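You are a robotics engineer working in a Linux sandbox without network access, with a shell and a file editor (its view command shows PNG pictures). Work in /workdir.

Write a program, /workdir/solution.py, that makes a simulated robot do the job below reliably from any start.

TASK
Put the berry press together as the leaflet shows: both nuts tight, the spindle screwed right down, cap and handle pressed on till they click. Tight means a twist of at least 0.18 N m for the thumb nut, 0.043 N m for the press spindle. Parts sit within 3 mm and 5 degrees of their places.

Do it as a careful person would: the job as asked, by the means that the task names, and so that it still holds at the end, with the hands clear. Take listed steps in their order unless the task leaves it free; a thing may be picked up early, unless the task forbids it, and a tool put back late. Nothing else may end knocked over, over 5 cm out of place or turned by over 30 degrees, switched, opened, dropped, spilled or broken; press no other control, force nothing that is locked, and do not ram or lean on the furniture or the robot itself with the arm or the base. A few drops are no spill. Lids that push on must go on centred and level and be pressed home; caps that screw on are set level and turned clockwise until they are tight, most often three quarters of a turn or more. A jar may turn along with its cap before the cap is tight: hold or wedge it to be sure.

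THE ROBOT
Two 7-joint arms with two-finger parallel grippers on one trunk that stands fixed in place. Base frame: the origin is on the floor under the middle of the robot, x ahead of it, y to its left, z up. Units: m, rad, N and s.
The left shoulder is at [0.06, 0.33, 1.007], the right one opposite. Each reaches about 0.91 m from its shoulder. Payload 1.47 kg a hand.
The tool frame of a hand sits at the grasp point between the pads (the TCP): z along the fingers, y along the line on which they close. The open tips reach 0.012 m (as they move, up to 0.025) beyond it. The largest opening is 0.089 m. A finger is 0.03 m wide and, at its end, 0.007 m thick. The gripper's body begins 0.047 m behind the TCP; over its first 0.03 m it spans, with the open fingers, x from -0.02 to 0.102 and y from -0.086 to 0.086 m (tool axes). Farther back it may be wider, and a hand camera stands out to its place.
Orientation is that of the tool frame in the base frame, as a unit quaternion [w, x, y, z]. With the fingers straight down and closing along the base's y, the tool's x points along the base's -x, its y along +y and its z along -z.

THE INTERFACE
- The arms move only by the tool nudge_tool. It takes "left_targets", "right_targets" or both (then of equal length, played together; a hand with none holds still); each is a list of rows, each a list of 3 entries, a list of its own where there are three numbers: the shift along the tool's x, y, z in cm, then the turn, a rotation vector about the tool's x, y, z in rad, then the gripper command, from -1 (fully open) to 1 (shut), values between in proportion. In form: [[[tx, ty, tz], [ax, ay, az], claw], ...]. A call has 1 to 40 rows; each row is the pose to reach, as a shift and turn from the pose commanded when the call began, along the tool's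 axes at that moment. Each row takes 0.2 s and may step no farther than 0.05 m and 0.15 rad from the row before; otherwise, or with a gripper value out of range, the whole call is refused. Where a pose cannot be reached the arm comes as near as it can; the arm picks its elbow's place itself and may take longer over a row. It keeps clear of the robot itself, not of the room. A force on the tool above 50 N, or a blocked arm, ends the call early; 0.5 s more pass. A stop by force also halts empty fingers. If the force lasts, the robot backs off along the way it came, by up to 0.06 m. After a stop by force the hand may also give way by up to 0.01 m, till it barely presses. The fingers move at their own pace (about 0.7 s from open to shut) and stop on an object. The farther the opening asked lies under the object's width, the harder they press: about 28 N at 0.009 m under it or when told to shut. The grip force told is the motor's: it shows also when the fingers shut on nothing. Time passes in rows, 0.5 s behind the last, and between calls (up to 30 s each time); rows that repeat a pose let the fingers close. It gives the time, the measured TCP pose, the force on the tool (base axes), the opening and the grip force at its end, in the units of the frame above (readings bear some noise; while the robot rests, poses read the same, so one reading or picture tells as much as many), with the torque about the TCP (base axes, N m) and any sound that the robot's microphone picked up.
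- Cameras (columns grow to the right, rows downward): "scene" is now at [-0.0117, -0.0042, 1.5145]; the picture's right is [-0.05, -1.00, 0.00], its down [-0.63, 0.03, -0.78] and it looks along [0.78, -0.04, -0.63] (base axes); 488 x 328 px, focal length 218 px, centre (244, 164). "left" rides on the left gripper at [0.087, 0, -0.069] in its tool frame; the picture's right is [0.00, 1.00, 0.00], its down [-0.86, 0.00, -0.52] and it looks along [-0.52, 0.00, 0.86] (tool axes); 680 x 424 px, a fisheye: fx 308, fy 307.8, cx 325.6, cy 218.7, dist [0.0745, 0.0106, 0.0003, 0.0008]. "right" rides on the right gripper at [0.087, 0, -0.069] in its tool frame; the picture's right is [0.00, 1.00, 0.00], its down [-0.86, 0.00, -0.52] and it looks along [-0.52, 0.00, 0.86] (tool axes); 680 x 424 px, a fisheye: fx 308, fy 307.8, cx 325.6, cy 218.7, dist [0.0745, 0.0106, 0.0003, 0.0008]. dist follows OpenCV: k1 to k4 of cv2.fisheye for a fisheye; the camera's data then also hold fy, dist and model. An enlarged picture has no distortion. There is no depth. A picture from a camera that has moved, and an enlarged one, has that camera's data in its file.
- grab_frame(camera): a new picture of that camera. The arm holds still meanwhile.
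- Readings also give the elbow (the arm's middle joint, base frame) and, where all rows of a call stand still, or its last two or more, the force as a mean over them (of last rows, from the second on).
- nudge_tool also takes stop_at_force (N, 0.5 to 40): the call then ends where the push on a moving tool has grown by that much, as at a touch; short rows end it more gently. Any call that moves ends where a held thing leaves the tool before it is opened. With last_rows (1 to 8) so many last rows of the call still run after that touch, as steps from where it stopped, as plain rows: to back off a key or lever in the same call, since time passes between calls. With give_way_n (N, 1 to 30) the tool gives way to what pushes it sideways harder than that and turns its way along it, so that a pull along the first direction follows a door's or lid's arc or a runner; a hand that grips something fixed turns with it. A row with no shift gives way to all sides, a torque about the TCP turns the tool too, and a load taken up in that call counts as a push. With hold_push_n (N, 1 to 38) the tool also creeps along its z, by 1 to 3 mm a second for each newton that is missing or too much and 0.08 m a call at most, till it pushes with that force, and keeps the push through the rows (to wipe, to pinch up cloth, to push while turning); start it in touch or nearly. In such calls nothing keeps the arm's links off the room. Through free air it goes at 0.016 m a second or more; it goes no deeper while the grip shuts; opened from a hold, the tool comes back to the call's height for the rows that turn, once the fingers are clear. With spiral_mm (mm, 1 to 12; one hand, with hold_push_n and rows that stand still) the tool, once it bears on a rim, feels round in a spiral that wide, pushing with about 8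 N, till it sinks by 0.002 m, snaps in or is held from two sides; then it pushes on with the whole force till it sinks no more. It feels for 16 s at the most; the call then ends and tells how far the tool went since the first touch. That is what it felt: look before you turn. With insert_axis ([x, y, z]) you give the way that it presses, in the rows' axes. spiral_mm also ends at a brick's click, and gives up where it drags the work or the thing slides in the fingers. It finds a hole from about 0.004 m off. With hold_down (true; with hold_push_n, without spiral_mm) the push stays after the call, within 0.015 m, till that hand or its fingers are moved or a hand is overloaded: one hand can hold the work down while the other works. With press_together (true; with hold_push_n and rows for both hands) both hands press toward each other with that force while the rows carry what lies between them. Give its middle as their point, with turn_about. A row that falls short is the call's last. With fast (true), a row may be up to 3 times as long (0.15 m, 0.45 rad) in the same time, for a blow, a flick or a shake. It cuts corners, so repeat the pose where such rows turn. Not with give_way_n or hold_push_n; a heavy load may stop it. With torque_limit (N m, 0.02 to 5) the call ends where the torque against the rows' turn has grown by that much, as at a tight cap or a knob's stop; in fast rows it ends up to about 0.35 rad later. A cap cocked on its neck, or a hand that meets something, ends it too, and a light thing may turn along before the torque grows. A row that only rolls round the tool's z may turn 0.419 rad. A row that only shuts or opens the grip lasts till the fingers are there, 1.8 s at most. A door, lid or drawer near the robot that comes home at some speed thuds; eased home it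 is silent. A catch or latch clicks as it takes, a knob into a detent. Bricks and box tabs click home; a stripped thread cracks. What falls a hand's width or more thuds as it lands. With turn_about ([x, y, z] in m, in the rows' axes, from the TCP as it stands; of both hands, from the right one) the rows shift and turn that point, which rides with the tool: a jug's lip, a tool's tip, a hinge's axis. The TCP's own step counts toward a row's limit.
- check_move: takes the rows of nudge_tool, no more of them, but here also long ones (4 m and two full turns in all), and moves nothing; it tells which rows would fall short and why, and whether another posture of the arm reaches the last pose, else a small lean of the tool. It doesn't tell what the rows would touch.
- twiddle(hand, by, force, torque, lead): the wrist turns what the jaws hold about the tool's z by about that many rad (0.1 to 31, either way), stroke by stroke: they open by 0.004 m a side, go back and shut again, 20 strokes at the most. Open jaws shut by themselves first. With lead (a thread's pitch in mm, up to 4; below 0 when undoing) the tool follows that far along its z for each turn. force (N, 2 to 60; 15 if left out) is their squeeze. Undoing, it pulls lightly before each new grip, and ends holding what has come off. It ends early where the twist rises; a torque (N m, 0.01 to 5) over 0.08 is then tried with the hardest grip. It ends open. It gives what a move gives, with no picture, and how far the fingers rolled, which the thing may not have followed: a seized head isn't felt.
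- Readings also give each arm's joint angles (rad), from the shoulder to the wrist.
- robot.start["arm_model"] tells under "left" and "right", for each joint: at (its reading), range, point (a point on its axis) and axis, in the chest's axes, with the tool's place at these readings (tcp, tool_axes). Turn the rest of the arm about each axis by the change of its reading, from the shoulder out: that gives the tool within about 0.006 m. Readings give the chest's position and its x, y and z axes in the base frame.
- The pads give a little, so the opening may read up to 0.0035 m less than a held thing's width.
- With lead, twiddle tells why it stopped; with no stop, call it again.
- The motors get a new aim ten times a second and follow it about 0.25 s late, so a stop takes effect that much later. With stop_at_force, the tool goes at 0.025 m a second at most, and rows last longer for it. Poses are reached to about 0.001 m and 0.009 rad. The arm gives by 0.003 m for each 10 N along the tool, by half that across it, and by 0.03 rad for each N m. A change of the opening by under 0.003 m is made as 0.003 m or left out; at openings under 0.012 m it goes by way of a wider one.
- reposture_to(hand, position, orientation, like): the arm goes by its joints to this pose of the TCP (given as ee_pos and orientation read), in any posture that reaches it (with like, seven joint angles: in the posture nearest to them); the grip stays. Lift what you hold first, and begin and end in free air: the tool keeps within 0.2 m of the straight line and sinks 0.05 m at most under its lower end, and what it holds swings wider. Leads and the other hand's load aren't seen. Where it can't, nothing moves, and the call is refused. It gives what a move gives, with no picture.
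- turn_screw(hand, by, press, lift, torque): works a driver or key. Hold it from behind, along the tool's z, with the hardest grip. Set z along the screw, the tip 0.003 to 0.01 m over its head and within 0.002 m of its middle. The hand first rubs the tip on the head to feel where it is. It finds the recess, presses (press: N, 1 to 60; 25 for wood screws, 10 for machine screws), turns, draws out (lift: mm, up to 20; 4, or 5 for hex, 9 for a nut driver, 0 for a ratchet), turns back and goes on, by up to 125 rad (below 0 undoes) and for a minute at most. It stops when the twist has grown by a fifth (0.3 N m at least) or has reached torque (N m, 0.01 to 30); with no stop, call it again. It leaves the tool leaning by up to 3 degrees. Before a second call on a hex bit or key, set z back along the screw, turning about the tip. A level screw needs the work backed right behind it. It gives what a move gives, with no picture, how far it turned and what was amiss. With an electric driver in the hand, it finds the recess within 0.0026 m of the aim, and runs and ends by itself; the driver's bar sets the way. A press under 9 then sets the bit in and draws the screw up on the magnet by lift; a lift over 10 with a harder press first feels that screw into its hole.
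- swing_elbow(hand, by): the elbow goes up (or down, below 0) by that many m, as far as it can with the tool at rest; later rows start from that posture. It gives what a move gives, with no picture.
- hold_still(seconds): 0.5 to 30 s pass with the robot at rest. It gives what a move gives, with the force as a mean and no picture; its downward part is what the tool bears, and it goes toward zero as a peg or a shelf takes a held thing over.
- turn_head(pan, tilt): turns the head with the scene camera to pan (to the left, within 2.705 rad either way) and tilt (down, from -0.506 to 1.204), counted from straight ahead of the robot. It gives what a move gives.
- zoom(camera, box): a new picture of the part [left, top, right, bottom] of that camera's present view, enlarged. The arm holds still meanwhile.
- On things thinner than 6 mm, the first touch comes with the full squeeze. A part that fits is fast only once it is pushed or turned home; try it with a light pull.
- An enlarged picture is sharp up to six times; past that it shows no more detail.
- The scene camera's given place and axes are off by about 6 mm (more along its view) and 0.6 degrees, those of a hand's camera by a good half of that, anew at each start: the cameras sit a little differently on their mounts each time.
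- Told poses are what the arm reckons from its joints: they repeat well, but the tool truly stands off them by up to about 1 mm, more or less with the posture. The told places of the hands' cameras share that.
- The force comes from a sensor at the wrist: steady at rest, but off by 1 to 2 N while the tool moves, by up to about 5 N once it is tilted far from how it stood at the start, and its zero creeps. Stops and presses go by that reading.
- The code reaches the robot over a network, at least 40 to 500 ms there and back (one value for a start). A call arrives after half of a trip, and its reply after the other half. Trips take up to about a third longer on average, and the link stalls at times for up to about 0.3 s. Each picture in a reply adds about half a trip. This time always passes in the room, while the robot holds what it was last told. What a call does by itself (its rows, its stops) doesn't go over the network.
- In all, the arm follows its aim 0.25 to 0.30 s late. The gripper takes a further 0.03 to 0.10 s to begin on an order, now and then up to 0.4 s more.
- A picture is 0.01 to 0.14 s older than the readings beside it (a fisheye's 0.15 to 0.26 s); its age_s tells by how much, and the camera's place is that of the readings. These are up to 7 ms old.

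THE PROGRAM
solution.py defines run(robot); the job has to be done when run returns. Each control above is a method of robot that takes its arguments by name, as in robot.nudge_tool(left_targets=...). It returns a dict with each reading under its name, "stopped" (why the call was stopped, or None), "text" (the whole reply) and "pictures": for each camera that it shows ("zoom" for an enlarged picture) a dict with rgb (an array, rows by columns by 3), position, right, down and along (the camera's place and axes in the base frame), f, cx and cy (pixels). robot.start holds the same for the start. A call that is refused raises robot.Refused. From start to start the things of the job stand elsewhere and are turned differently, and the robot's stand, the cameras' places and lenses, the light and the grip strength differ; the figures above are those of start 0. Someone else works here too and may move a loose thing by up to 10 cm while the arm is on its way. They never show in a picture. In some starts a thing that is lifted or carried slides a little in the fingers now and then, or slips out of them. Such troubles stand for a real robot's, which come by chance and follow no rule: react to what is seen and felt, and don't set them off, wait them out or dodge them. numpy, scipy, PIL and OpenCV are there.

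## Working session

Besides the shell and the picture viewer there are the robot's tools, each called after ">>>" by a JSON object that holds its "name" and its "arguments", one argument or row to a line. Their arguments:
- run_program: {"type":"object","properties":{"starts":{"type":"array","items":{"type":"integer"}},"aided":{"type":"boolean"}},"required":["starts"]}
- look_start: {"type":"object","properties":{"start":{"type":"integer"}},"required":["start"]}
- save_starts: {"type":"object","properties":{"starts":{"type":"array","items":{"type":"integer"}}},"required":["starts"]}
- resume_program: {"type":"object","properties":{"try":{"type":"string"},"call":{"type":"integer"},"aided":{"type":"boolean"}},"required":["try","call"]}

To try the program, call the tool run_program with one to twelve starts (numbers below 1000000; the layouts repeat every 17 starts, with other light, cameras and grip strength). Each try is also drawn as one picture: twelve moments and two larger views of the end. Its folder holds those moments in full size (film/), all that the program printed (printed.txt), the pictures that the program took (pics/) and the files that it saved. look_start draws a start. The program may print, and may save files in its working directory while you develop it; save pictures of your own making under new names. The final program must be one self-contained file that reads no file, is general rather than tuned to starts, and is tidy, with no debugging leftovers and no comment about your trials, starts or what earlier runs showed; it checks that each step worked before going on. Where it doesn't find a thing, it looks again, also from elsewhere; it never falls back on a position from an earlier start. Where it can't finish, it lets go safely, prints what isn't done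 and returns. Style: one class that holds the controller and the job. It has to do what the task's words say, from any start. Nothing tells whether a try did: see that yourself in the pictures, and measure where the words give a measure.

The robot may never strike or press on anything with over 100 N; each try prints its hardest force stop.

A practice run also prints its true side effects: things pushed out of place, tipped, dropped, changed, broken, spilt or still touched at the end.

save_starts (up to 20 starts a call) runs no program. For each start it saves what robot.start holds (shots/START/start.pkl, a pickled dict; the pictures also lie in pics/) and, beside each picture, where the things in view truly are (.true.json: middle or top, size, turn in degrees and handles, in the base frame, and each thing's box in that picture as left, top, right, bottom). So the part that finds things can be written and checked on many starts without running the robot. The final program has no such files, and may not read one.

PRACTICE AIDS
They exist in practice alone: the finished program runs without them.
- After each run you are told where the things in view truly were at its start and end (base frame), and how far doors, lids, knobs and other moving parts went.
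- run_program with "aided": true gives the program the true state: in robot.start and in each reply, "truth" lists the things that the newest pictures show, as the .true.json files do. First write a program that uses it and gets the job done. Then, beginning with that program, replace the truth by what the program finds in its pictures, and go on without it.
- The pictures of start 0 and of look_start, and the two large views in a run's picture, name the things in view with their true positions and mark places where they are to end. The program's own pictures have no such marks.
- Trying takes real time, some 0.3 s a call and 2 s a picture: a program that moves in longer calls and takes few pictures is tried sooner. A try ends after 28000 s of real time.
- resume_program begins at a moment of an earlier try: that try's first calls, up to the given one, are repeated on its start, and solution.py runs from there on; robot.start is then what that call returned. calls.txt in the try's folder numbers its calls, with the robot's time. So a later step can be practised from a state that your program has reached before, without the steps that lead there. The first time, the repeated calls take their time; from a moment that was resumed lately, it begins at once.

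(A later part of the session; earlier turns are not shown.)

```bash
cd /workdir; cat dev/p1_geom.py dev/p2_parts.py
```

```text
import bisect
import functools
import itertools

import cv2
import numpy as np
from scipy import ndimage, spatial
from scipy.spatial.transform import Rotation

MM = 0.001
UP = np.array([0.0, 0.0, 1.0])
EYE = np.eye(4)


# ---------------------------------------------------------------- poses

def pose(shift=(0, 0, 0), turn=(0, 0, 0)):
    """A 4 x 4 pose from a shift and a rotation vector."""
    T = np.eye(4)
    T[:3, :3] = cv2.Rodrigues(np.array(turn, float))[0]
    T[:3, 3] = shift
    return T


def flat(x=0.0, y=0.0, z=0.0, yaw=0.0):
    return pose((x, y, z), (0, 0, yaw))


def inv(T):
    out = np.eye(4)
    out[:3, :3] = T[:3, :3].T
    out[:3, 3] = -T[:3, :3].T @ T[:3, 3]
    return out


def apply(T, points):
    return np.asarray(points, float) @ T[:3, :3].T + T[:3, 3]


def moved(T, shift=(0, 0, 0), turn=(0, 0, 0)):
    """T shifted, and turned about its own origin, along the outer axes."""
    out = pose(turn=turn) @ T
    out[:3, 3] = T[:3, 3] + shift
    return out


def turn_of(T):
    return Rotation.from_matrix(T[:3, :3]).as_rotvec()


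def yaw_of(T):
    return float(np.arctan2(T[1, 0] - T[0, 1], T[0, 0] + T[1, 1]))


def norm(v):
    return float(np.linalg.norm(v))


def unit(v):
    v = np.asarray(v, float)
    return v / np.maximum(np.linalg.norm(v, axis=-1, keepdims=True), 1e-12)


def heading(angle):
    return np.array([np.cos(angle), np.sin(angle), 0.0])


def wrap(angle, period=2 * np.pi):
    return (angle + period / 2) % period - period / 2


def swing(a, b):
    """The least rotation vector that takes direction a to direction b."""
    axis = np.cross(a, b)
    return unit(axis) * np.arctan2(norm(axis), np.dot(a, b))


# ---------------------------------------------------------------- shapes
# A model is a list of solids (for hiding and clearance) and of edge samples (for fitting).
# Their sizes are given in mm. An edge sample is a point, its tangent, and the direction
# toward the darker side where that is known.

def at(x=0.0, y=0.0, z=0.0, degrees=0.0):
    return flat(x * MM, y * MM, z * MM, np.radians(degrees))


def slab(half_x, half_y, z0, z1, place=EYE, paint=None):
    return dict(T=place @ at(z=(z0 + z1) / 2), half=np.array([half_x, half_y, (z1 - z0) / 2]) * MM, paint=paint)


def tube(radius, z0, z1, bore=0.0, place=EYE, paint=None):
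    return dict(slab(radius, radius, z0, z1, place, paint), radius=radius * MM, bore=bore * MM)


def samples(points, tangents, dark, place):
    R = place[:3, :3].T
    return np.hstack([apply(place, points * MM), unit(tangents) @ R, dark @ R])


def ring(radius, z, place=EYE, dark=0, count=40, arc=(0, 360)):
    """A circle; dark is 1 where it is darker outside and -1 where it is darker inside."""
    a = np.radians(arc[0] + (arc[1] - arc[0]) * (np.arange(count) + 0.5) / count)
    out = np.c_[np.cos(a), np.sin(a), 0 * a]
    return samples(out * radius + UP * z, np.cross(UP, out), out * dark, place)


def line(a, b, place=EYE, dark=(0, 0, 0), count=8):
    a, b = np.array(a, float), np.array(b, float)
    share = (np.arange(count)[:, None] + 1.0) / (count + 1)
    return samples(a + share * (b - a), np.tile(b - a, (count, 1)), np.tile(dark, (count, 1)), place)


def limb(radius, z0, z1, place=EYE, dark=0, count=6):
    """The two sides of a cylinder, which shift with the viewpoint: axis point, axis, radius, dark."""
    axis = line((0, 0, z0), (0, 0, z1), place, count=count)[:, :6]
    return np.vstack([np.c_[axis, np.full(count, side * radius * MM), np.full(count, dark)] for side in (1, -1)])


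def box_edges(half_x, half_y, z0, z1, place=EYE, count=8):
    corners = [(half_x, half_y), (-half_x, half_y), (-half_x, -half_y), (half_x, -half_y)]
    edges = []
    for a, b in zip(corners, corners[1:] + corners[:1]):
        edges += [line((*a, z0), (*b, z0), place, count=count), line((*a, z1), (*b, z1), place, count=count),
                  line((*a, z0), (*a, z1), place, count=count)]
    return edges


def model(solids, edges, limbs=()):
    return dict(solids=list(solids), edges=np.vstack([np.zeros((0, 9)), *edges]),
                limbs=np.vstack([np.zeros((0, 8)), *limbs]))


def placed(solids, T):
    return [dict(solid, T=T @ solid["T"]) for solid in solids]


def span_in_circle(start, way, radius):
    a = np.maximum((way[:, :2] ** 2).sum(1), 1e-14)
    b = (start[:, :2] * way[:, :2]).sum(1)
    square = b * b - a * ((start[:, :2] ** 2).sum(1) - radius ** 2)
    root = np.sqrt(np.maximum(square, 0))
    return np.where(square > 0, (-b - root) / a, np.inf), np.where(square > 0, (-b + root) / a, -np.inf)


def hidden(points, eye, solids, shrink=0.25 * MM):
    """Which points the solids hide from the eye."""
    out = np.zeros(len(points), bool)
    for solid in solids:
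        back = inv(solid["T"])
        start = apply(back, points)
        way = apply(back, eye) - start
        way[np.abs(way) < 1e-9] = 1e-9
        half = solid["half"] - shrink
        low, high = (-half - start) / way, (half - start) / way
        enter = np.maximum(np.minimum(low, high).max(1), 0)
        leave = np.minimum(np.maximum(low, high).min(1), 1)
        through = enter < leave
        if "radius" in solid and through.any():
            a, b = span_in_circle(start, way, solid["radius"] - shrink)
            enter, leave = np.maximum(enter, a), np.minimum(leave, b)
            through = enter < leave
            if solid["bore"]:
                a, b = span_in_circle(start, way, solid["bore"] + shrink)
                through &= (a > enter) | (b < leave)
        out |= through
    return out


def distance(points, solids):
    """How far each point is from the nearest solid."""
    out = np.full(len(points), np.inf)
    for solid in solids:
        p = apply(inv(solid["T"]), points)
        d = np.abs(p) - solid["half"]
        if "radius" in solid:
            r = np.hypot(p[:, 0], p[:, 1])
            d = np.c_[np.maximum(r - solid["radius"], solid["bore"] - r if solid["bore"] else -1.0), d[:, 2]]
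        out = np.minimum(out, np.linalg.norm(np.maximum(d, 0), axis=1) + np.minimum(d.max(1), 0))
    return out


# ---------------------------------------------------------------- fitting models to pictures
# A view is a picture without distortion: rgb, its blurred copy, f, centre and the camera's pose T.

def project(view, points):
    """Pixels of points that are given in the camera's frame."""
    return points[..., :2] / np.maximum(points[..., 2:], 1e-3) * view["f"] + view["centre"]


def all_edges(shape, eye):
    """The edge samples of a model, with the cylinders' sides as the eye (in the model's frame) sees them."""
    centre, axis, radius, dark = np.split(shape["limbs"], [3, 6, 7], axis=1)
    toward = eye - centre
    toward -= axis * (toward * axis).sum(1, keepdims=True)
    sine = np.clip(np.abs(radius) / np.maximum(np.linalg.norm(toward, axis=1, keepdims=True), 1e-6), 0, 1)
    out = unit(toward) * sine + np.cross(axis, unit(toward)) * np.sign(radius) * np.sqrt(1 - sine ** 2)
    return np.vstack([shape["edges"], np.hstack([centre + out * np.abs(radius), axis, out * dark])])


def outline(shape, seen_as, view, covers=(), border=4):
    """The visible edge samples of a model at the pose seen_as; covers are solids in the camera's frame."""
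    eye = inv(seen_as)[:3, 3]
    edges = all_edges(shape, eye)
    points = apply(seen_as, edges[:, :3])
    pixels = project(view, points)
    along = project(view, points + 1e-4 * edges[:, 3:6] @ seen_as[:3, :3].T) - pixels
    normals = unit(along)[:, ::-1] * [1, -1]
    darker = ((project(view, points + 1e-4 * edges[:, 6:] @ seen_as[:3, :3].T) - pixels) * normals).sum(1)
    keep = (points[:, 2] > 0.02) & (pixels > border).all(1) & (pixels < np.array(view["rgb"].shape[1::-1]) - border).all(1)
    keep[keep] = ~hidden(edges[keep, :3], eye, shape["solids"]) & ~hidden(points[keep], np.zeros(3), covers, -0.6 * MM)
    normals[darker < 0] *= -1
    return dict(index=np.flatnonzero(keep), points=edges[keep, :3], pixels=pixels[keep], normals=normals[keep],
                signed=np.abs(darker[keep]) > 1e-6, scale=view["f"] / points[keep, 2])


def edge_strength(slope, signed):
    """0 to 1 from the colour's slope toward the normal; a signed edge has to get darker that way."""
    size = np.linalg.norm(slope, axis=-1) * np.where(signed, slope.sum(-1) < 0, 1)
    return size ** 2 / (size ** 2 + 30.0), size


def find_edges(view, seen, window):
    """For each sample, the offset along its normal to the best edge within window pixels, and its strength."""
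    steps = np.arange(-np.ceil(window) - 2, np.ceil(window) + 2.1, 0.5, dtype=np.float32)
    where = (seen["pixels"][:, None] + steps[None, :, None] * seen["normals"][:, None]).astype(np.float32)
    colours = cv2.remap(view["soft"], where[..., 0], where[..., 1], cv2.INTER_LINEAR, borderMode=cv2.BORDER_REPLICATE)
    strength, size = edge_strength((colours[:, 4:] - colours[:, :-4]) / 2, seen["signed"][:, None])
    steps = steps[3:-3]
    left, middle, right = size[:, :-2], size[:, 1:-1], size[:, 2:]
    score = np.sqrt(middle) * strength[:, 1:-1] * (middle >= left) * (middle > right) * np.exp(-(steps / window) ** 2)
    rows, best = np.arange(len(score)), score.argmax(1)
    left, middle, right = left[rows, best], middle[rows, best], right[rows, best]
    fine = 0.25 * (right - left) / np.maximum(2 * middle - left - right, 1e-6)
    return steps[best] + np.clip(fine, -0.25, 0.25), strength[rows, best + 1] * (score[rows, best] > 0)


def align(shape, views, seen_as, spread, reach=1.5 * MM, covers=None):
    """Fits the numbers x of seen_as(x, view), each about 0 +- its spread, so that the model lies on the edges.

    Gives x and the share of the visible outline that then lies on an edge."""
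    spread = np.asarray(spread, float)
    x, support = np.zeros(len(spread)), 0.0
    for share in (1, 1, 0.6, 0.4, 0.25, 0.15, 0.1, 0.1):
        normal, pull, hits, count = np.diag(spread ** -2), -x * spread ** -2, 0.0, 0
        for view in views:
            T = seen_as(x, view)
            seen = outline(shape, T, view, covers(view) if covers else ())
            if len(seen["index"]) < 4:
                continue
            scale = np.median(seen["scale"])
            tight = max(1.5, 0.3 * MM * scale)
            window = max(tight, min(reach * share * scale, 30))
            offset, strength = find_edges(view, seen, window)
            slopes = np.array([((project(view, apply(seen_as(x + step, view), seen["points"])) - seen["pixels"])
                                * seen["normals"]).sum(1) for step in np.eye(len(x)) * 1e-5]).T / 1e-5
            weight = strength / (1 + (offset / (0.5 * window)) ** 2) / window ** 2
            normal += slopes.T @ (slopes * weight[:, None])
            pull += slopes.T @ (offset * weight)
            hits += (strength * (np.abs(offset) < tight)).sum()
            count += len(offset)
        x = x + np.linalg.solve(normal, pull)
        support = hits / max(count, 20)
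    return x, support


# ---------------------------------------------------------------- the parts
# Each part stands on z = 0 of its own frame, the way up that it has in the finished press.

POST, SPOUT, SLOT = 100.7, 100.0, 54.8
FLOOR, SHOULDER, STUD = 72.5, 189.4, 221.4
SLOTS = [at(degrees=22.5 + 45 * k) @ at(SLOT, 0, 51.7) for k in range(8)]
RACK_SLOTS = [at(x, y, 5.6) for x in (-30.1, 30.1) for y in (-78.15, -26.05, 26.05, 78.15)]


def pan_model():
    solids = [tube(88.9, 50, 68.5, 84.8, paint="red"), tube(85, 40, 54, paint="red"), tube(64, 54, 70, paint="red"),
              tube(15.9, 38, 58.4, 12.8, at(0, -SPOUT), paint="red")]
    edges = [ring(88.9, 68.5, arc=(-78, 258), count=90), ring(84.8, 68.5, arc=(-78, 258), dark=-1, count=90),
             ring(15.9, 58.4, at(0, -SPOUT), arc=(150, 390)), ring(12.8, 58.4, at(0, -SPOUT), dark=-1)]
    limbs = []
    for k in range(8):
        edges += [line((5, side, FLOOR), (39, side, FLOOR), at(degrees=45 * k), dark=(0, -side, 0)) for side in (1, -1)]
        wall = at(degrees=22.5 + 45 * k)
        edges += [line((64.3, -24, FLOOR - 0.3), (64.3, 24, FLOOR - 0.3), wall, dark=(1, 0, 0)),
                  line((49.1, -16, FLOOR), (49.1, 16, FLOOR), wall, dark=(1, 0, 0))]
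    for post in at(POST), at(-POST):
        solids += [tube(8, 70, SHOULDER, 0, post, paint="steel"), tube(4, SHOULDER, STUD, 0, post, paint="steel"),
                   slab(13, 12, 48, 68, post, paint="red")]
        edges += [ring(8, SHOULDER, post, dark=1, count=24), ring(3, STUD, post, count=16)]
        limbs += [limb(3.9, 192, 220, post, count=10), limb(8, 80, 185, post, count=10)]
    solids += [slab(20, 8.5, 0, 40, at(degrees=45 + 90 * k) @ at(87)) for k in range(4)]
    return model(solids, edges, limbs)


def leaflet_model():
    board = pose(turn=(0, np.radians(30), 0))
    corners = [(0, -212, 0), (0, 212, 0), (0, 212, 302), (0, -212, 302)]
    return model([slab(2, 212, 0, 302, board @ at(2), paint="paper"), slab(95, 210, 0, 3, at(105))],
                 [line(corners[k - 1], corners[k], board, count=30) for k in range(4)])


def rack_model():
    return model([slab(50.2, 107.6, 0, 27, paint="walnut")], box_edges(50.2, 107.6, 0, 27, count=14))


def block_model():
    return model([slab(30, 30, 0, 34, paint="walnut")], box_edges(30, 30, 0, 34) + [ring(7.1, 34, dark=-1, count=24)])


def sieve_model():
    solids = [tube(11, 0, 12.7, paint="steel"), tube(3, 12.7, 28.4, paint="steel"), tube(8, 28.4, 38.9, paint="black"),
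              tube(6, 38.9, 41, paint="black")]
    return model(solids, [ring(11, 0), ring(11, 12.7), ring(8, 28.4), ring(8, 38.9), ring(6, 41, count=24)],
                 [limb(11, 0, 12.7), limb(3, 12.7, 28.4), limb(8, 28.4, 38.9, dark=-1)])


def stave_model():
    return model([slab(5, 17, 0, 95, paint="oak")], box_edges(5, 17, 0, 95))


def hoop_model():
    solids = [tube(68.5, 0, 14, 62.5, paint="steel"), tube(66.6, 14, 17, 50.8, paint="steel"),
              tube(55.5, 17, 23, 51.3, paint="steel"), tube(56.6, 23, 29, 52.6, paint="steel")]
    return model(solids, [ring(70.1, 0, count=50), ring(66.6, 17, count=80), ring(56.8, 29, count=80), ring(53, 29, count=80)])


def ram_model():
    return model([tube(47.9, 0, 16.5, paint="oak"), tube(16.2, 16.5, 99.5, paint="oak")],
                 [ring(47.9, 1.5, count=60), ring(47.9, 16.5, count=60), ring(16.2, 16.5), ring(16.2, 99.2), ring(14.8, 101)],
                 [limb(47.9, 2, 16.5, count=4), limb(16.2, 16.5, 99, count=16)])


def cap_model():
    return model([tube(19.55, 0, 11.75, paint="brass")], [ring(19.55, 0), ring(19.55, 11.75)], [limb(19.55, 0, 11.75)])


def yoke_model():
    solids = [slab(32, 11.8, 0, 18.6, at(side * 52), paint="red") for side in (1, -1)] + [tube(20, 0, 24.4, paint="red")]
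    edges = [ring(20, 24.4), ring(20, 0), ring(6.4, 26, dark=-1, count=30)]
    for end in at(degrees=0), at(degrees=180):
        solids += [tube(13.8, 0, 19.5, 0, end @ at(100.5), paint="red")]
        edges += [ring(13.8, z, end @ at(100.5), arc=(-115, 115), count=24) for z in (0, 19.5)]
        edges += [ring(4.55, 19.5, end @ at(100.5), dark=-1, count=24)]
        edges += [line((20, y, z), (88, y, z), end, count=14) for y in (11.8, -11.8) for z in (0, 18.6)]
    return model(solids, edges)


def nut_model():
    a = np.radians(np.arange(0, 360, 6))
    rim = np.c_[np.cos(a), np.sin(a), 0 * a] * (14.25 + 0.71 * np.cos(6 * a))[:, None]
    along = np.roll(rim, -1, 0) - np.roll(rim, 1, 0)
    edges = [samples(rim + UP * z, along, -unit(rim), EYE) for z in (6, 16.2)]
    return model([tube(13.6, 6, 16.2, paint="black"), tube(8.8, 0, 6, paint="black")],
                 edges + [ring(4.1, 17, count=16), ring(8.8, 0, count=16)], [limb(14.4, 6, 16.2, dark=-1, count=4)])


def spindle_model():
    solids = [tube(5.5, 0, 48.1, paint="steel"), tube(12.5, 48.1, 62.1, paint="steel"), tube(4.8, 62.1, 72.1, paint="steel")]
    return model(solids, [ring(12.5, 48.1), ring(12.5, 62.1), ring(3.8, 72.1, count=16), ring(4.5, 0, count=16)],
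                 [limb(5.6, 2, 46, count=20), limb(12.5, 48.1, 62.1), limb(4.8, 62.1, 71)])


def handle_model():
    solids = [tube(12, 0, 14.6, paint="black"), tube(9.1, 14.6, 17.5, paint="black")]
    edges, limbs = [ring(12, 0, dark=-1), ring(12, 14.6), ring(9.1, 17.5, count=24)], [limb(12, 0, 14.6, dark=-1)]
    for end in at(degrees=0), at(degrees=180):
        bar, knob = end @ pose((0, 0, 9.5 * MM), (0, np.pi / 2, 0)), end @ at(55)
        solids += [tube(4.2, 12, 47, 0, bar, paint="steel"), tube(8.9, 5.8, 13.5, 0, knob, paint="black"),
                   tube(5, 1, 18, 0, knob, paint="black")]
        edges += [ring(8.9, z, knob, dark=-1, count=24) for z in (5.8, 13.5)]
        limbs += [limb(4.2, 13, 46, bar, count=10), limb(8.9, 5.8, 13.5, knob, dark=-1, count=3)]
    return model(solids, edges, limbs)


def joined(*members):
    """One model from pairs of a model and its place."""
    def shifted(rows, T, directions):
        return np.hstack([apply(T, rows[:, :3]), *(rows[:, k:k + 3] @ T[:3, :3].T for k in directions),
                          rows[:, directions[-1] + 3:]])

    return model([solid for shape, T in members for solid in placed(shape["solids"], T)],
                 [shifted(shape["edges"], T, (3, 6)) for shape, T in members],
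                 [shifted(shape["limbs"], T, (3,)) for shape, T in members])


MODELS = dict(pan=pan_model(), leaflet=leaflet_model(), rack=rack_model(), block=block_model(), sieve=sieve_model(),
              stave=stave_model(), hoop=hoop_model(), ram=ram_model(), cap=cap_model(), yoke=yoke_model(),
              nut=nut_model(), spindle=spindle_model(), handle=handle_model())
MODELS["bowl"] = model(MODELS["pan"]["solids"][:3], [ring(88.9, 68.5, count=90), ring(84.8, 68.5, dark=-1, count=90)])
MODELS["spout"] = model([tube(15.9, 38, 58.4, 0, at(0, -SPOUT - 3), paint="red")], [])
MODELS["full rack"] = joined((MODELS["rack"], EYE), *((MODELS["stave"], slot) for slot in RACK_SLOTS))


def tipped(about_y, about_z=0.0):
    return pose(turn=(0, np.radians(about_y), 0)) @ at(degrees=about_z)


# The ways in which a thing can lie on the table, the usual one first, each with the turn (degrees) after
# which it looks the same again; 0 where every turn does.
ON_SIDE, UPSIDE_DOWN = pose(turn=(np.pi / 2, 0, 0)), tipped(180)
RESTS = {"rack": [(EYE, 180)], "full rack": [(EYE, 180)], "block": [(EYE, 90)],
         "sieve": [(EYE, 0), (tipped(96.5), 360)],
         "stave": [(tipped(90), 180), (tipped(90, 90), 180), (EYE, 180)],
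         "hoop": [(EYE, 0), (UPSIDE_DOWN, 0)],
         "ram": [(EYE, 0), (tipped(111.2), 360)],
         "cap": [(EYE, 0)],
         "yoke": [(EYE, 180), (UPSIDE_DOWN, 180), (ON_SIDE, 360)],
         "nut": [(EYE, 60), (UPSIDE_DOWN, 60), (tipped(90, 30), 360)],
         "spindle": [(tipped(82.7), 360)],
         "handle": [(EYE, 180), (UPSIDE_DOWN, 180), (ON_SIDE, 360)]}

# For each part of the press: what it goes into or onto, its seats there, and how far (mm) it is lowered to them.
SEATS = dict(sieve=("pan", [at(0, -SPOUT, 44)], 15),
             stave=("pan", SLOTS, 21),
             hoop=("pan", [at(z=133.5)], 14),
             ram=("pan", [at(z=FLOOR)], 91),
             cap=("ram", [at(z=94.5)], 7),
             yoke=("pan", [at(z=190.5)], 32),
             nut=("pan", [at(POST, 0, 219), at(-POST, 0, 219)], 3),
             spindle=("yoke", [at(z=6)], 19),
             handle=("yoke", [at(z=53)], 8))
STANDS = dict(stave=("rack", RACK_SLOTS, 22), spindle=("block", [at(z=4)], 30))
STAVES, NUTS = [f"stave {number}" for number in range(1, 9)], ["nut 1", "nut 2"]

# Screws: the thread's lead (mm), the twist to tighten with (N m), and the height (mm) in the pan when tight.
THREADS = dict(nut=(1.25, 0.27, 211.5), spindle=(4, 0.08, 179.7))


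def kind_of(name):
    return name.rstrip(" 0123456789")


def turned(T, period, step=15):
    """The poses that look like T, for a thing that repeats after period degrees about its own z."""
    return np.array([T @ at(degrees=degrees) for degrees in range(0, 360, period or step)])


SYMMETRY = dict(sieve=0, stave=180, hoop=0, ram=0, cap=0, yoke=180, nut=60, spindle=0, handle=180)


def alike(kind, T):
    """The poses that are as good as T and differ from it by a turn about the vertical."""
    return turned(T, SYMMETRY[kind], 30) if abs(T[2, 2]) > 0.99 else T[None]


# Where the fingers may take a part: the spot (they close along its y), its width there, and how deep (mm beyond the
# TCP) the spot lies between the pads. A part is fitted by its first spot, with the fingers leaning by up to LEANS degrees.
HOLDS = dict(sieve=[(at(z=33.6), 16, 19), (at(z=6.5), 22, 18)],
             stave=[(at(z=87, degrees=90), 10, 15), (at(z=78), 34, 12)],
             hoop=[(at(0, 53.2, 26) @ pose(turn=(-0.18, 0, 0)), 5.6, 19)],
             ram=[(at(z=88), 32.6, 12), (at(z=45), 32.6, 12)],
             cap=[(at(z=6), 39.1, 19.3)],
             yoke=[(at(z=12), 40, 14.5), (at(42, 0, 10), 23.6, 16), (at(68, 0, 10), 23.6, 16)],
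             nut=[(at(z=11), 28, 17.5)],
             spindle=[(at(z=55), 25, 18), (at(z=30), 11.5, 18), (at(z=36) @ ON_SIDE, 72.1, 12)],
             handle=[(at(z=8), 24, 18.5)])
LEANS = dict(sieve=20, stave=20, ram=20, yoke=20)
```

```bash
cd /workdir; cat dev/p3_find.py dev/p4_hand.py
```

```text
# ---------------------------------------------------------------- finding things by their colours

def skin(solids, spacing):
    """Points on the outer faces of solids: position, normal and the number of the solid."""
    def steps(half):
        return np.linspace(-half, half, int(np.ceil(2 * half / spacing)) + 1)

    def circle(radius, z, outward, upward):
        out = np.array([heading(a) for a in np.linspace(0, 2 * np.pi, int(6.3 * radius / spacing) + 4, endpoint=False)])
        return np.hstack([out * radius + UP * z, out * outward + UP * upward])

    found = []
    for number, solid in enumerate(solids):
        half, faces = solid["half"], []
        if "radius" in solid:
            outer, inner = solid["radius"], solid["bore"]
            faces += [circle(outer, z, 1, 0) for z in steps(half[2])]
            faces += [circle((outer + inner) / 2 + r, side * half[2], 0, side)
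                      for r in steps((outer - inner) / 2) for side in (1, -1)]
        else:
            for axis, side in itertools.product(range(3), (1, -1)):
                grid = np.array(list(itertools.product(*[[side * half[k]] if k == axis else steps(half[k]) for k in range(3)])))
                faces.append(np.hstack([grid, np.tile(side * EYE[axis, :3], (len(grid), 1))]))
        faces = np.vstack(faces)
        found.append(np.c_[apply(solid["T"], faces[:, :3]), faces[:, 3:] @ solid["T"][:3, :3].T, np.full(len(faces), number)])
    found = np.vstack(found)
    return found[distance(found[:, :3] + 0.5 * MM * found[:, 3:6], solids) > 0.2 * MM]


def lowest(solid):
    down, half = np.abs(solid["T"][2, :3]), solid["half"]
    return solid["T"][2, 3] - (np.hypot(*down[:2]) * half[0] + down[2] * half[2] if "radius" in solid else down @ half)


def resting(kind, T, height):
    """T raised or lowered until the thing touches a level top at that height."""
    return moved(T, UP * (height - min(lowest(solid) for solid in placed(MODELS[kind]["solids"], T))))


@functools.cache
def surface(kind):
    solids = MODELS[kind]["solids"]
    size = max(norm(solid["T"][:3, 3]) + norm(solid["half"]) for solid in solids)
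    points = skin(solids, float(np.clip(size / 25, 2.5 * MM, 10 * MM)))
    return points[np.random.default_rng(0).permutation(len(points))]


# Ranges of the three tones, each counted from the table's.
GREY = 0.34
PAINTS = dict(table=((-0.15, 0.12), (-0.3, 0.3), (-1.5, 9)), red=((0.68, 9), (0.4, 9), (-9, 9)),
              walnut=((0.26, 0.62), (0.32, 1.0), (-3, -0.2)), oak=((0.04, 0.32), (0.2, 1.3), (-1.8, 9)),
              brass=((-1.2, -0.08), (0.45, 9), (-1.5, 9)), steel=((0.12, 0.56), (-0.35, 0.21), (-1.1, 9)),
              black=((0.11, 0.56), (-0.35, 0.25), (-9, -0.5)), paper=((0.2, 0.52), (-0.2, 0.32), (-0.45, 9)))


def tones(view):
    """Each pixel's lack of green, its warmth and its brightness, on log scales."""
    red, green, blue = np.moveaxis(np.log(view["soft"] + 8), -1, 0)
    return np.stack([red + blue - 2 * green, red - blue, green], -1)


def table_tone(views):
    """The median tone of what is green in the middle of these pictures."""
    every = np.vstack([tones(view)[200:560:4, ::4].reshape(-1, 3) for view in views])
    green = (every[:, 0] < -0.25) & (every[:, 0] + every[:, 1] < 0.06) & (every[:, 2] > 3.8)
    if not green.any():
        raise RuntimeError("the table was not seen")
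    return np.median(every[green], axis=0)


def paint_maps(view, table):
    """How well each pixel fits each paint, from 0 to 1; the sheen that greys the table in places is taken out."""
    tone = tones(view) - table
    bare = (np.abs(tone[..., :2]) < [0.08, 0.15]).all(-1)
    if bare.mean() > 0.1:
        tone[..., 2] -= np.median(tone[bare, 2])
    green = ((np.abs(tone - [0.06, 0, 0]) < [0.17, 0.3, 0.8]).all(-1) + 1e-3).astype(np.float32)
    sheen = np.divide(*(cv2.GaussianBlur(image, (0, 0), 0.08 * view["f"]) for image in (tone[..., 0].clip(-0.1, 0.23) * green, green)))
    tone[..., 0] -= sheen * np.clip((GREY - tone[..., 0]) / (GREY - sheen), 0, 1)
    maps = {}
    for paint, ranges in PAINTS.items():
        low, high = np.array(ranges, np.float32).T
        maps[paint] = np.clip(0.5 + np.minimum(tone - low, high - tone) / [0.08, 0.1, 0.3], 0, 1).min(-1).astype(np.float32)
    return maps


def in_sight(view, solid):
    centre, size = solid["T"][:3, 3], norm(solid["half"])
    if centre[2] < size + 0.01:
        return centre[2] > -size and norm(centre) < 3 * size + 0.05
    half = np.array(view["rgb"].shape[1::-1]) / 2
    return (np.abs(project(view, centre) - half) < half + 2 * size * view["f"] / (centre[2] - size)).all()


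def blank(view, solids):
    """Marks the pixels that solids (in the camera's frame) explain."""
    for solid in solids:
        if "radius" in solid:
            corners = [heading(a) * solid["radius"] + UP * z * solid["half"][2] for a in np.arange(16) * np.pi / 8 for z in (1, -1)]
        else:
            corners = np.array(list(itertools.product((1, -1), repeat=3))) * solid["half"]
        corners = apply(solid["T"], corners)
        if corners[:, 2].max() > 0.03:
            hull = cv2.convexHull(np.clip(project(view, corners), -2e4, 2e4).astype(np.int32))
            cv2.fillConvexPoly(view["free"], hull, 0)
            cv2.polylines(view["free"], [hull], True, 0, 4)


@functools.cache
def template(kind, eye):
    """What the eye (in the thing's frame) sees: points on the thing, their paints, and points just beside it."""
    solids, points, eye = MODELS[kind]["solids"], surface(kind)[:1200], np.array(eye)
    paints = np.array([solid["paint"] or "" for solid in solids])[points[:, 6].astype(int)]
    facing = (points[:, 3:6] * unit(eye - points[:, :3])).sum(1)
    front = np.flatnonzero((facing > 0.4) & (paints != ""))[:150]
    front = front[~hidden(points[front, :3], eye, solids)]
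    beside = points[:, :3] + 5 * MM * unit(points[:, 3:6] - 0.9 * facing[:, None] * unit(eye - points[:, :3]))
    beside = beside[~hidden(2 * beside - eye, eye, solids, -2.5 * MM)][:70]
    return points[front, :3] - 0.7 * MM * points[front, 3:6], paints[front], beside


def likeness(kind, view, T, shifts=np.zeros((1, 3))):
    """How well the colours fit the thing at T plus each shift, from 0 to 1."""
    seen_as = inv(view["T"]) @ T
    inside, paints, beside = template(kind, tuple(np.round(inv(seen_as)[:3, 3] / 0.06) * 0.06))
    if not len(inside) or not len(beside):
        return np.zeros(len(shifts))

    def read(points, image):
        where = project(view, apply(seen_as, points)[None] + (shifts @ view["T"][:3, :3])[:, None]).astype(np.float32)
        free = cv2.remap(view["free"], where, None, cv2.INTER_NEAREST)
        return (cv2.remap(image, where, None, cv2.INTER_LINEAR) * free + 0.4 * (1 - free)).mean(1)

    names, counts = np.unique(paints, return_counts=True)
    weights = np.sqrt(counts) / np.sqrt(counts).sum()
    body = sum(weight * read(inside[paints == name], view["maps"][name]) for name, weight in zip(names, weights))
    other = sum(weight * read(beside, view["maps"][name]) for name, weight in zip(names, weights))
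    return body * (0.7 * (1 - other) + 0.3 * read(beside, view["maps"]["table"]))


def guesses(kind, rest, period, view, table):
    """Likely poses of a thing that lies on the table that way, the best first."""
    rest = resting(kind, rest, table)
    points = apply(rest, surface(kind)[:, :3])
    middle = (points.max(0) + points.min(0)) / 2
    rest, size = moved(rest, -middle * [1, 1, 0]), np.linalg.norm((points - middle)[:, :2], axis=1).max()
    step = max(2.5 * MM, size / 12)
    spots = np.mgrid[0.25:1.15:step, -0.85:0.85:step].reshape(2, -1).T
    seen = apply(inv(view["T"]), np.c_[spots, np.full(len(spots), middle[2])])
    pixels = project(view, seen).astype(int)
    keep = (pixels >= 0).all(1) & (pixels < view["free"].shape[::-1]).all(1)
    if not keep.any():
        return []
    spots, pixels, window = spots[keep], pixels[keep], int(2 * size * view["f"] / np.median(seen[keep, 2])) + 1

    def share(image, width):
        return cv2.blur(image, (width, width))[pixels[:, 1], pixels[:, 0]]

    keep = share(np.maximum(view["maps"]["table"], 1 - view["free"]), 2 * window) > 0.25
    painted = [(view["maps"][paint] > 0.7) * view["free"] for paint in {s["paint"] for s in MODELS[kind]["solids"]} - {None}]
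    for image in painted:
        keep &= share(image, window) > 0.004
    spots = spots[keep & (share(np.max(painted, axis=0), window // 3 + 1 if kind != "hoop" else window) > 0.08)]
    tile = max(2 * size, 0.08)
    cells, found = np.round(spots / tile) * tile, []
    for cell in np.unique(cells, axis=0):
        shifts = np.pad(spots[(cells == cell).all(1)] - cell, ((0, 0), (0, 1)))
        for yaw in np.radians(np.linspace(0, period, int(np.radians(period) * size / (2 * step)) + 1, endpoint=False)):
            T = flat(*cell, 0, yaw) @ rest
            scores = likeness(kind, view, T, shifts)
            found.append((scores.max(), moved(T, shifts[scores.argmax()])))
    return sorted(found, key=lambda guess: -guess[0])


# ---------------------------------------------------------------- the hand and the arm

SHOULDERS = dict(left=np.array([0.06, 0.33, 1.007]), right=np.array([0.06, -0.33, 1.007]))
UPPER_ARM, FOREARM, WRIST_BACK, WRIST_ASIDE = 0.2977, 0.3512, 0.2467, 0.076
WIDEST, ROOM = 0.0888, 0.009
DOWN = pose(turn=(np.pi, 0, 0))
MOUNT = pose((0.0866, 0, -0.0692), (0, -0.5436, 0)) @ flat(yaw=np.pi / 2)


def upright(position, yaw, lean=(0, 0)):
    """A tool pose with the fingers down; they lean toward the level vector lean, by its length."""
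    return moved(flat(*position, yaw) @ DOWN, turn=(lean[1], -lean[0], 0))


def bearing(hand, point):
    return np.arctan2(point[1] - SHOULDERS[hand][1], point[0] - SHOULDERS[hand][0])


def coordinates(hand, T, roll=0.0):
    """Position, yaw and lean of a tool pose; the yaw is counted as the wrist would get there."""
    turn = swing(-UP, T[:3, 2])
    yaw = yaw_of(pose(turn=-turn) @ T @ DOWN)
    middle = bearing(hand, T[:3, 3]) + roll
    return np.array([*T[:3, 3], middle + wrap(yaw - middle), -turn[1], turn[0]])


def fingertip(opening):
    """How far the fingers reach beyond the TCP."""
    return np.interp(opening, [0, 0.022, 0.045, 0.067, 0.089], [0.0245, 0.025, 0.0237, 0.0196, 0.0122])


def finger_solids(opening):
    gap, tip = opening / 2 / MM, fingertip(opening) / MM
    sections = [(gap, gap + 7.2, tip - 18, tip), (gap, gap + 12, tip - 40, tip - 18),
                (gap + 2, gap + 18, tip - 52, tip - 36), (gap + 8, gap + 32, -52, tip - 50), (0, gap + 43, -80, -47)]
    return [slab(15, (outer - inner) / 2, z0, z1, at(0, side * (inner + outer) / 2))
            for inner, outer, z0, z1 in sections for side in (1, -1)] + [slab(21, 52, -77, -47)]


HAND_BODY = [slab(36, 54, -150, -72), slab(12, 17, -125, -75, at(-42)), slab(21, 25, -80, -47, at(83)),
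             slab(25, 25, -105, -62, at(87)), slab(25, 15, -135, -90, at(55)), tube(56, -300, -150)]


def wrist_point(hand, T):
    flange = T[:3, 3] - WRIST_BACK * T[:3, 2]
    inward = SHOULDERS[hand] - flange
    return flange + WRIST_ASIDE * unit(inward - T[:3, 2] * (inward @ T[:3, 2]))


def stretch(hand, T):
    """The distance from shoulder to wrist as a share of the arm's length."""
    return norm(wrist_point(hand, T) - SHOULDERS[hand]) / (UPPER_ARM + FOREARM)


def forearm_solid(hand, T):
    """The forearm in the base frame, for an elbow that is about halfway up."""
    wrist = wrist_point(hand, T)
    length = min(norm(wrist - SHOULDERS[hand]), UPPER_ARM + FOREARM)
    way = unit(SHOULDERS[hand] - wrist)
    bend = np.arccos(np.clip((length ** 2 + FOREARM ** 2 - UPPER_ARM ** 2) / (2 * length * FOREARM), -1, 1))
    return tube(55, -60, FOREARM / MM, 0, pose(wrist, swing(UP, unit(way + 0.5 * np.tan(bend) * unit(UP - way * way[2])))))


def backed(T, length):
    """The tool drawn back along its fingers."""
    return moved(T, -length * T[:3, 2])


def drawn_in(hand, T, most=0.975):
    """The pose moved toward the shoulder, on the level, until the arm reaches it."""
    for _ in range(60):
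        if stretch(hand, T) <= most:
            break
        T = moved(T, -0.005 * heading(bearing(hand, T[:3, 3])))
    return T


def strain(hand, poses, opening, table, rise=0.04):
    """How awkward each of a stack of tool poses, and rising from it, is for the arm; infinite where it won't do."""
    place, across, along = poses[:, :3, 3], poses[:, :3, 0], poses[:, :3, 2]
    lean = np.arccos(np.clip(-along[:, 2], -1, 1))
    inward = SHOULDERS[hand] - place + WRIST_BACK * along
    outward = -unit(inward - along * (inward * along).sum(1, keepdims=True))
    level = unit((place - SHOULDERS[hand]) * [1, 1, 0])
    ahead = level + (along - UP) * (level * along).sum(1, keepdims=True) / np.minimum(along[:, 2:] - 1, -0.1)
    roll = np.arccos(np.clip((across * ahead).sum(1), -1, 1))
    reach = np.max([np.linalg.norm(inward + WRIST_ASIDE * outward - shift, axis=1) for shift in (0, UP * rise, -rise * along)], axis=0)
    reach /= UPPER_ARM + FOREARM
    camera = place[:, 2] + 0.104 * across[:, 2] - 0.047 * along[:, 2] - 0.025 * np.abs(poses[:, 2, 1])
    tips = place[:, 2] + fingertip(opening) * along[:, 2] - np.abs(poses[:, 2, :2]) @ [0.015, opening / 2 + 0.007]
    able = (lean < 1.1) & (roll < 2.8) & (reach < 0.988) & (camera > table + 0.007) & (tips > table + 0.7 * MM)
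    return np.where(able, 0.7 * lean + 0.5 * lean ** 2 + 0.08 * roll ** 2 + 8 * np.maximum(reach - 0.93, 0), np.inf)


@functools.cache
def grips(kind, final):
    """Grips on a part: the tool's pose in the part's frame, the width held, and a cost.

    A leaning finger gets down to a low part only with its corner, so the spot may lie off the pad's middle."""
    found = []
    for number, (spot, width, depth) in enumerate(HOLDS[kind][:1] if final else HOLDS[kind]):
        most, tip = LEANS.get(kind, 0) if final else 180, fingertip(width * MM) / MM
        offsets = [(0, depth)]
        if not final:
            offsets += [(0, tip - 6), (0, tip - 3.5)] + [(side * aside, tip - back) for side in (1, -1)
                                                         for aside, back in ((6, 9), (10, 6.5), (10, 4.5), (12, 3))]
        for degrees, side, (aside, deep) in itertools.product(range(-most, most + 1, 10), (0, 180), offsets):
            found.append((spot @ tipped(degrees, side) @ DOWN @ at(-aside, 0, -deep), width * MM,
                          0.5 * number + 0.02 * abs(aside) + 0.02 * abs(deep - depth) + 0.02 * abs(degrees) * final))
    return [(grip, width, cost) for grip, width, cost in found
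            if distance(apply(inv(grip), surface(kind)[:, :3]), finger_solids(width + 3 * MM) + HAND_BODY).min() > 0]
```

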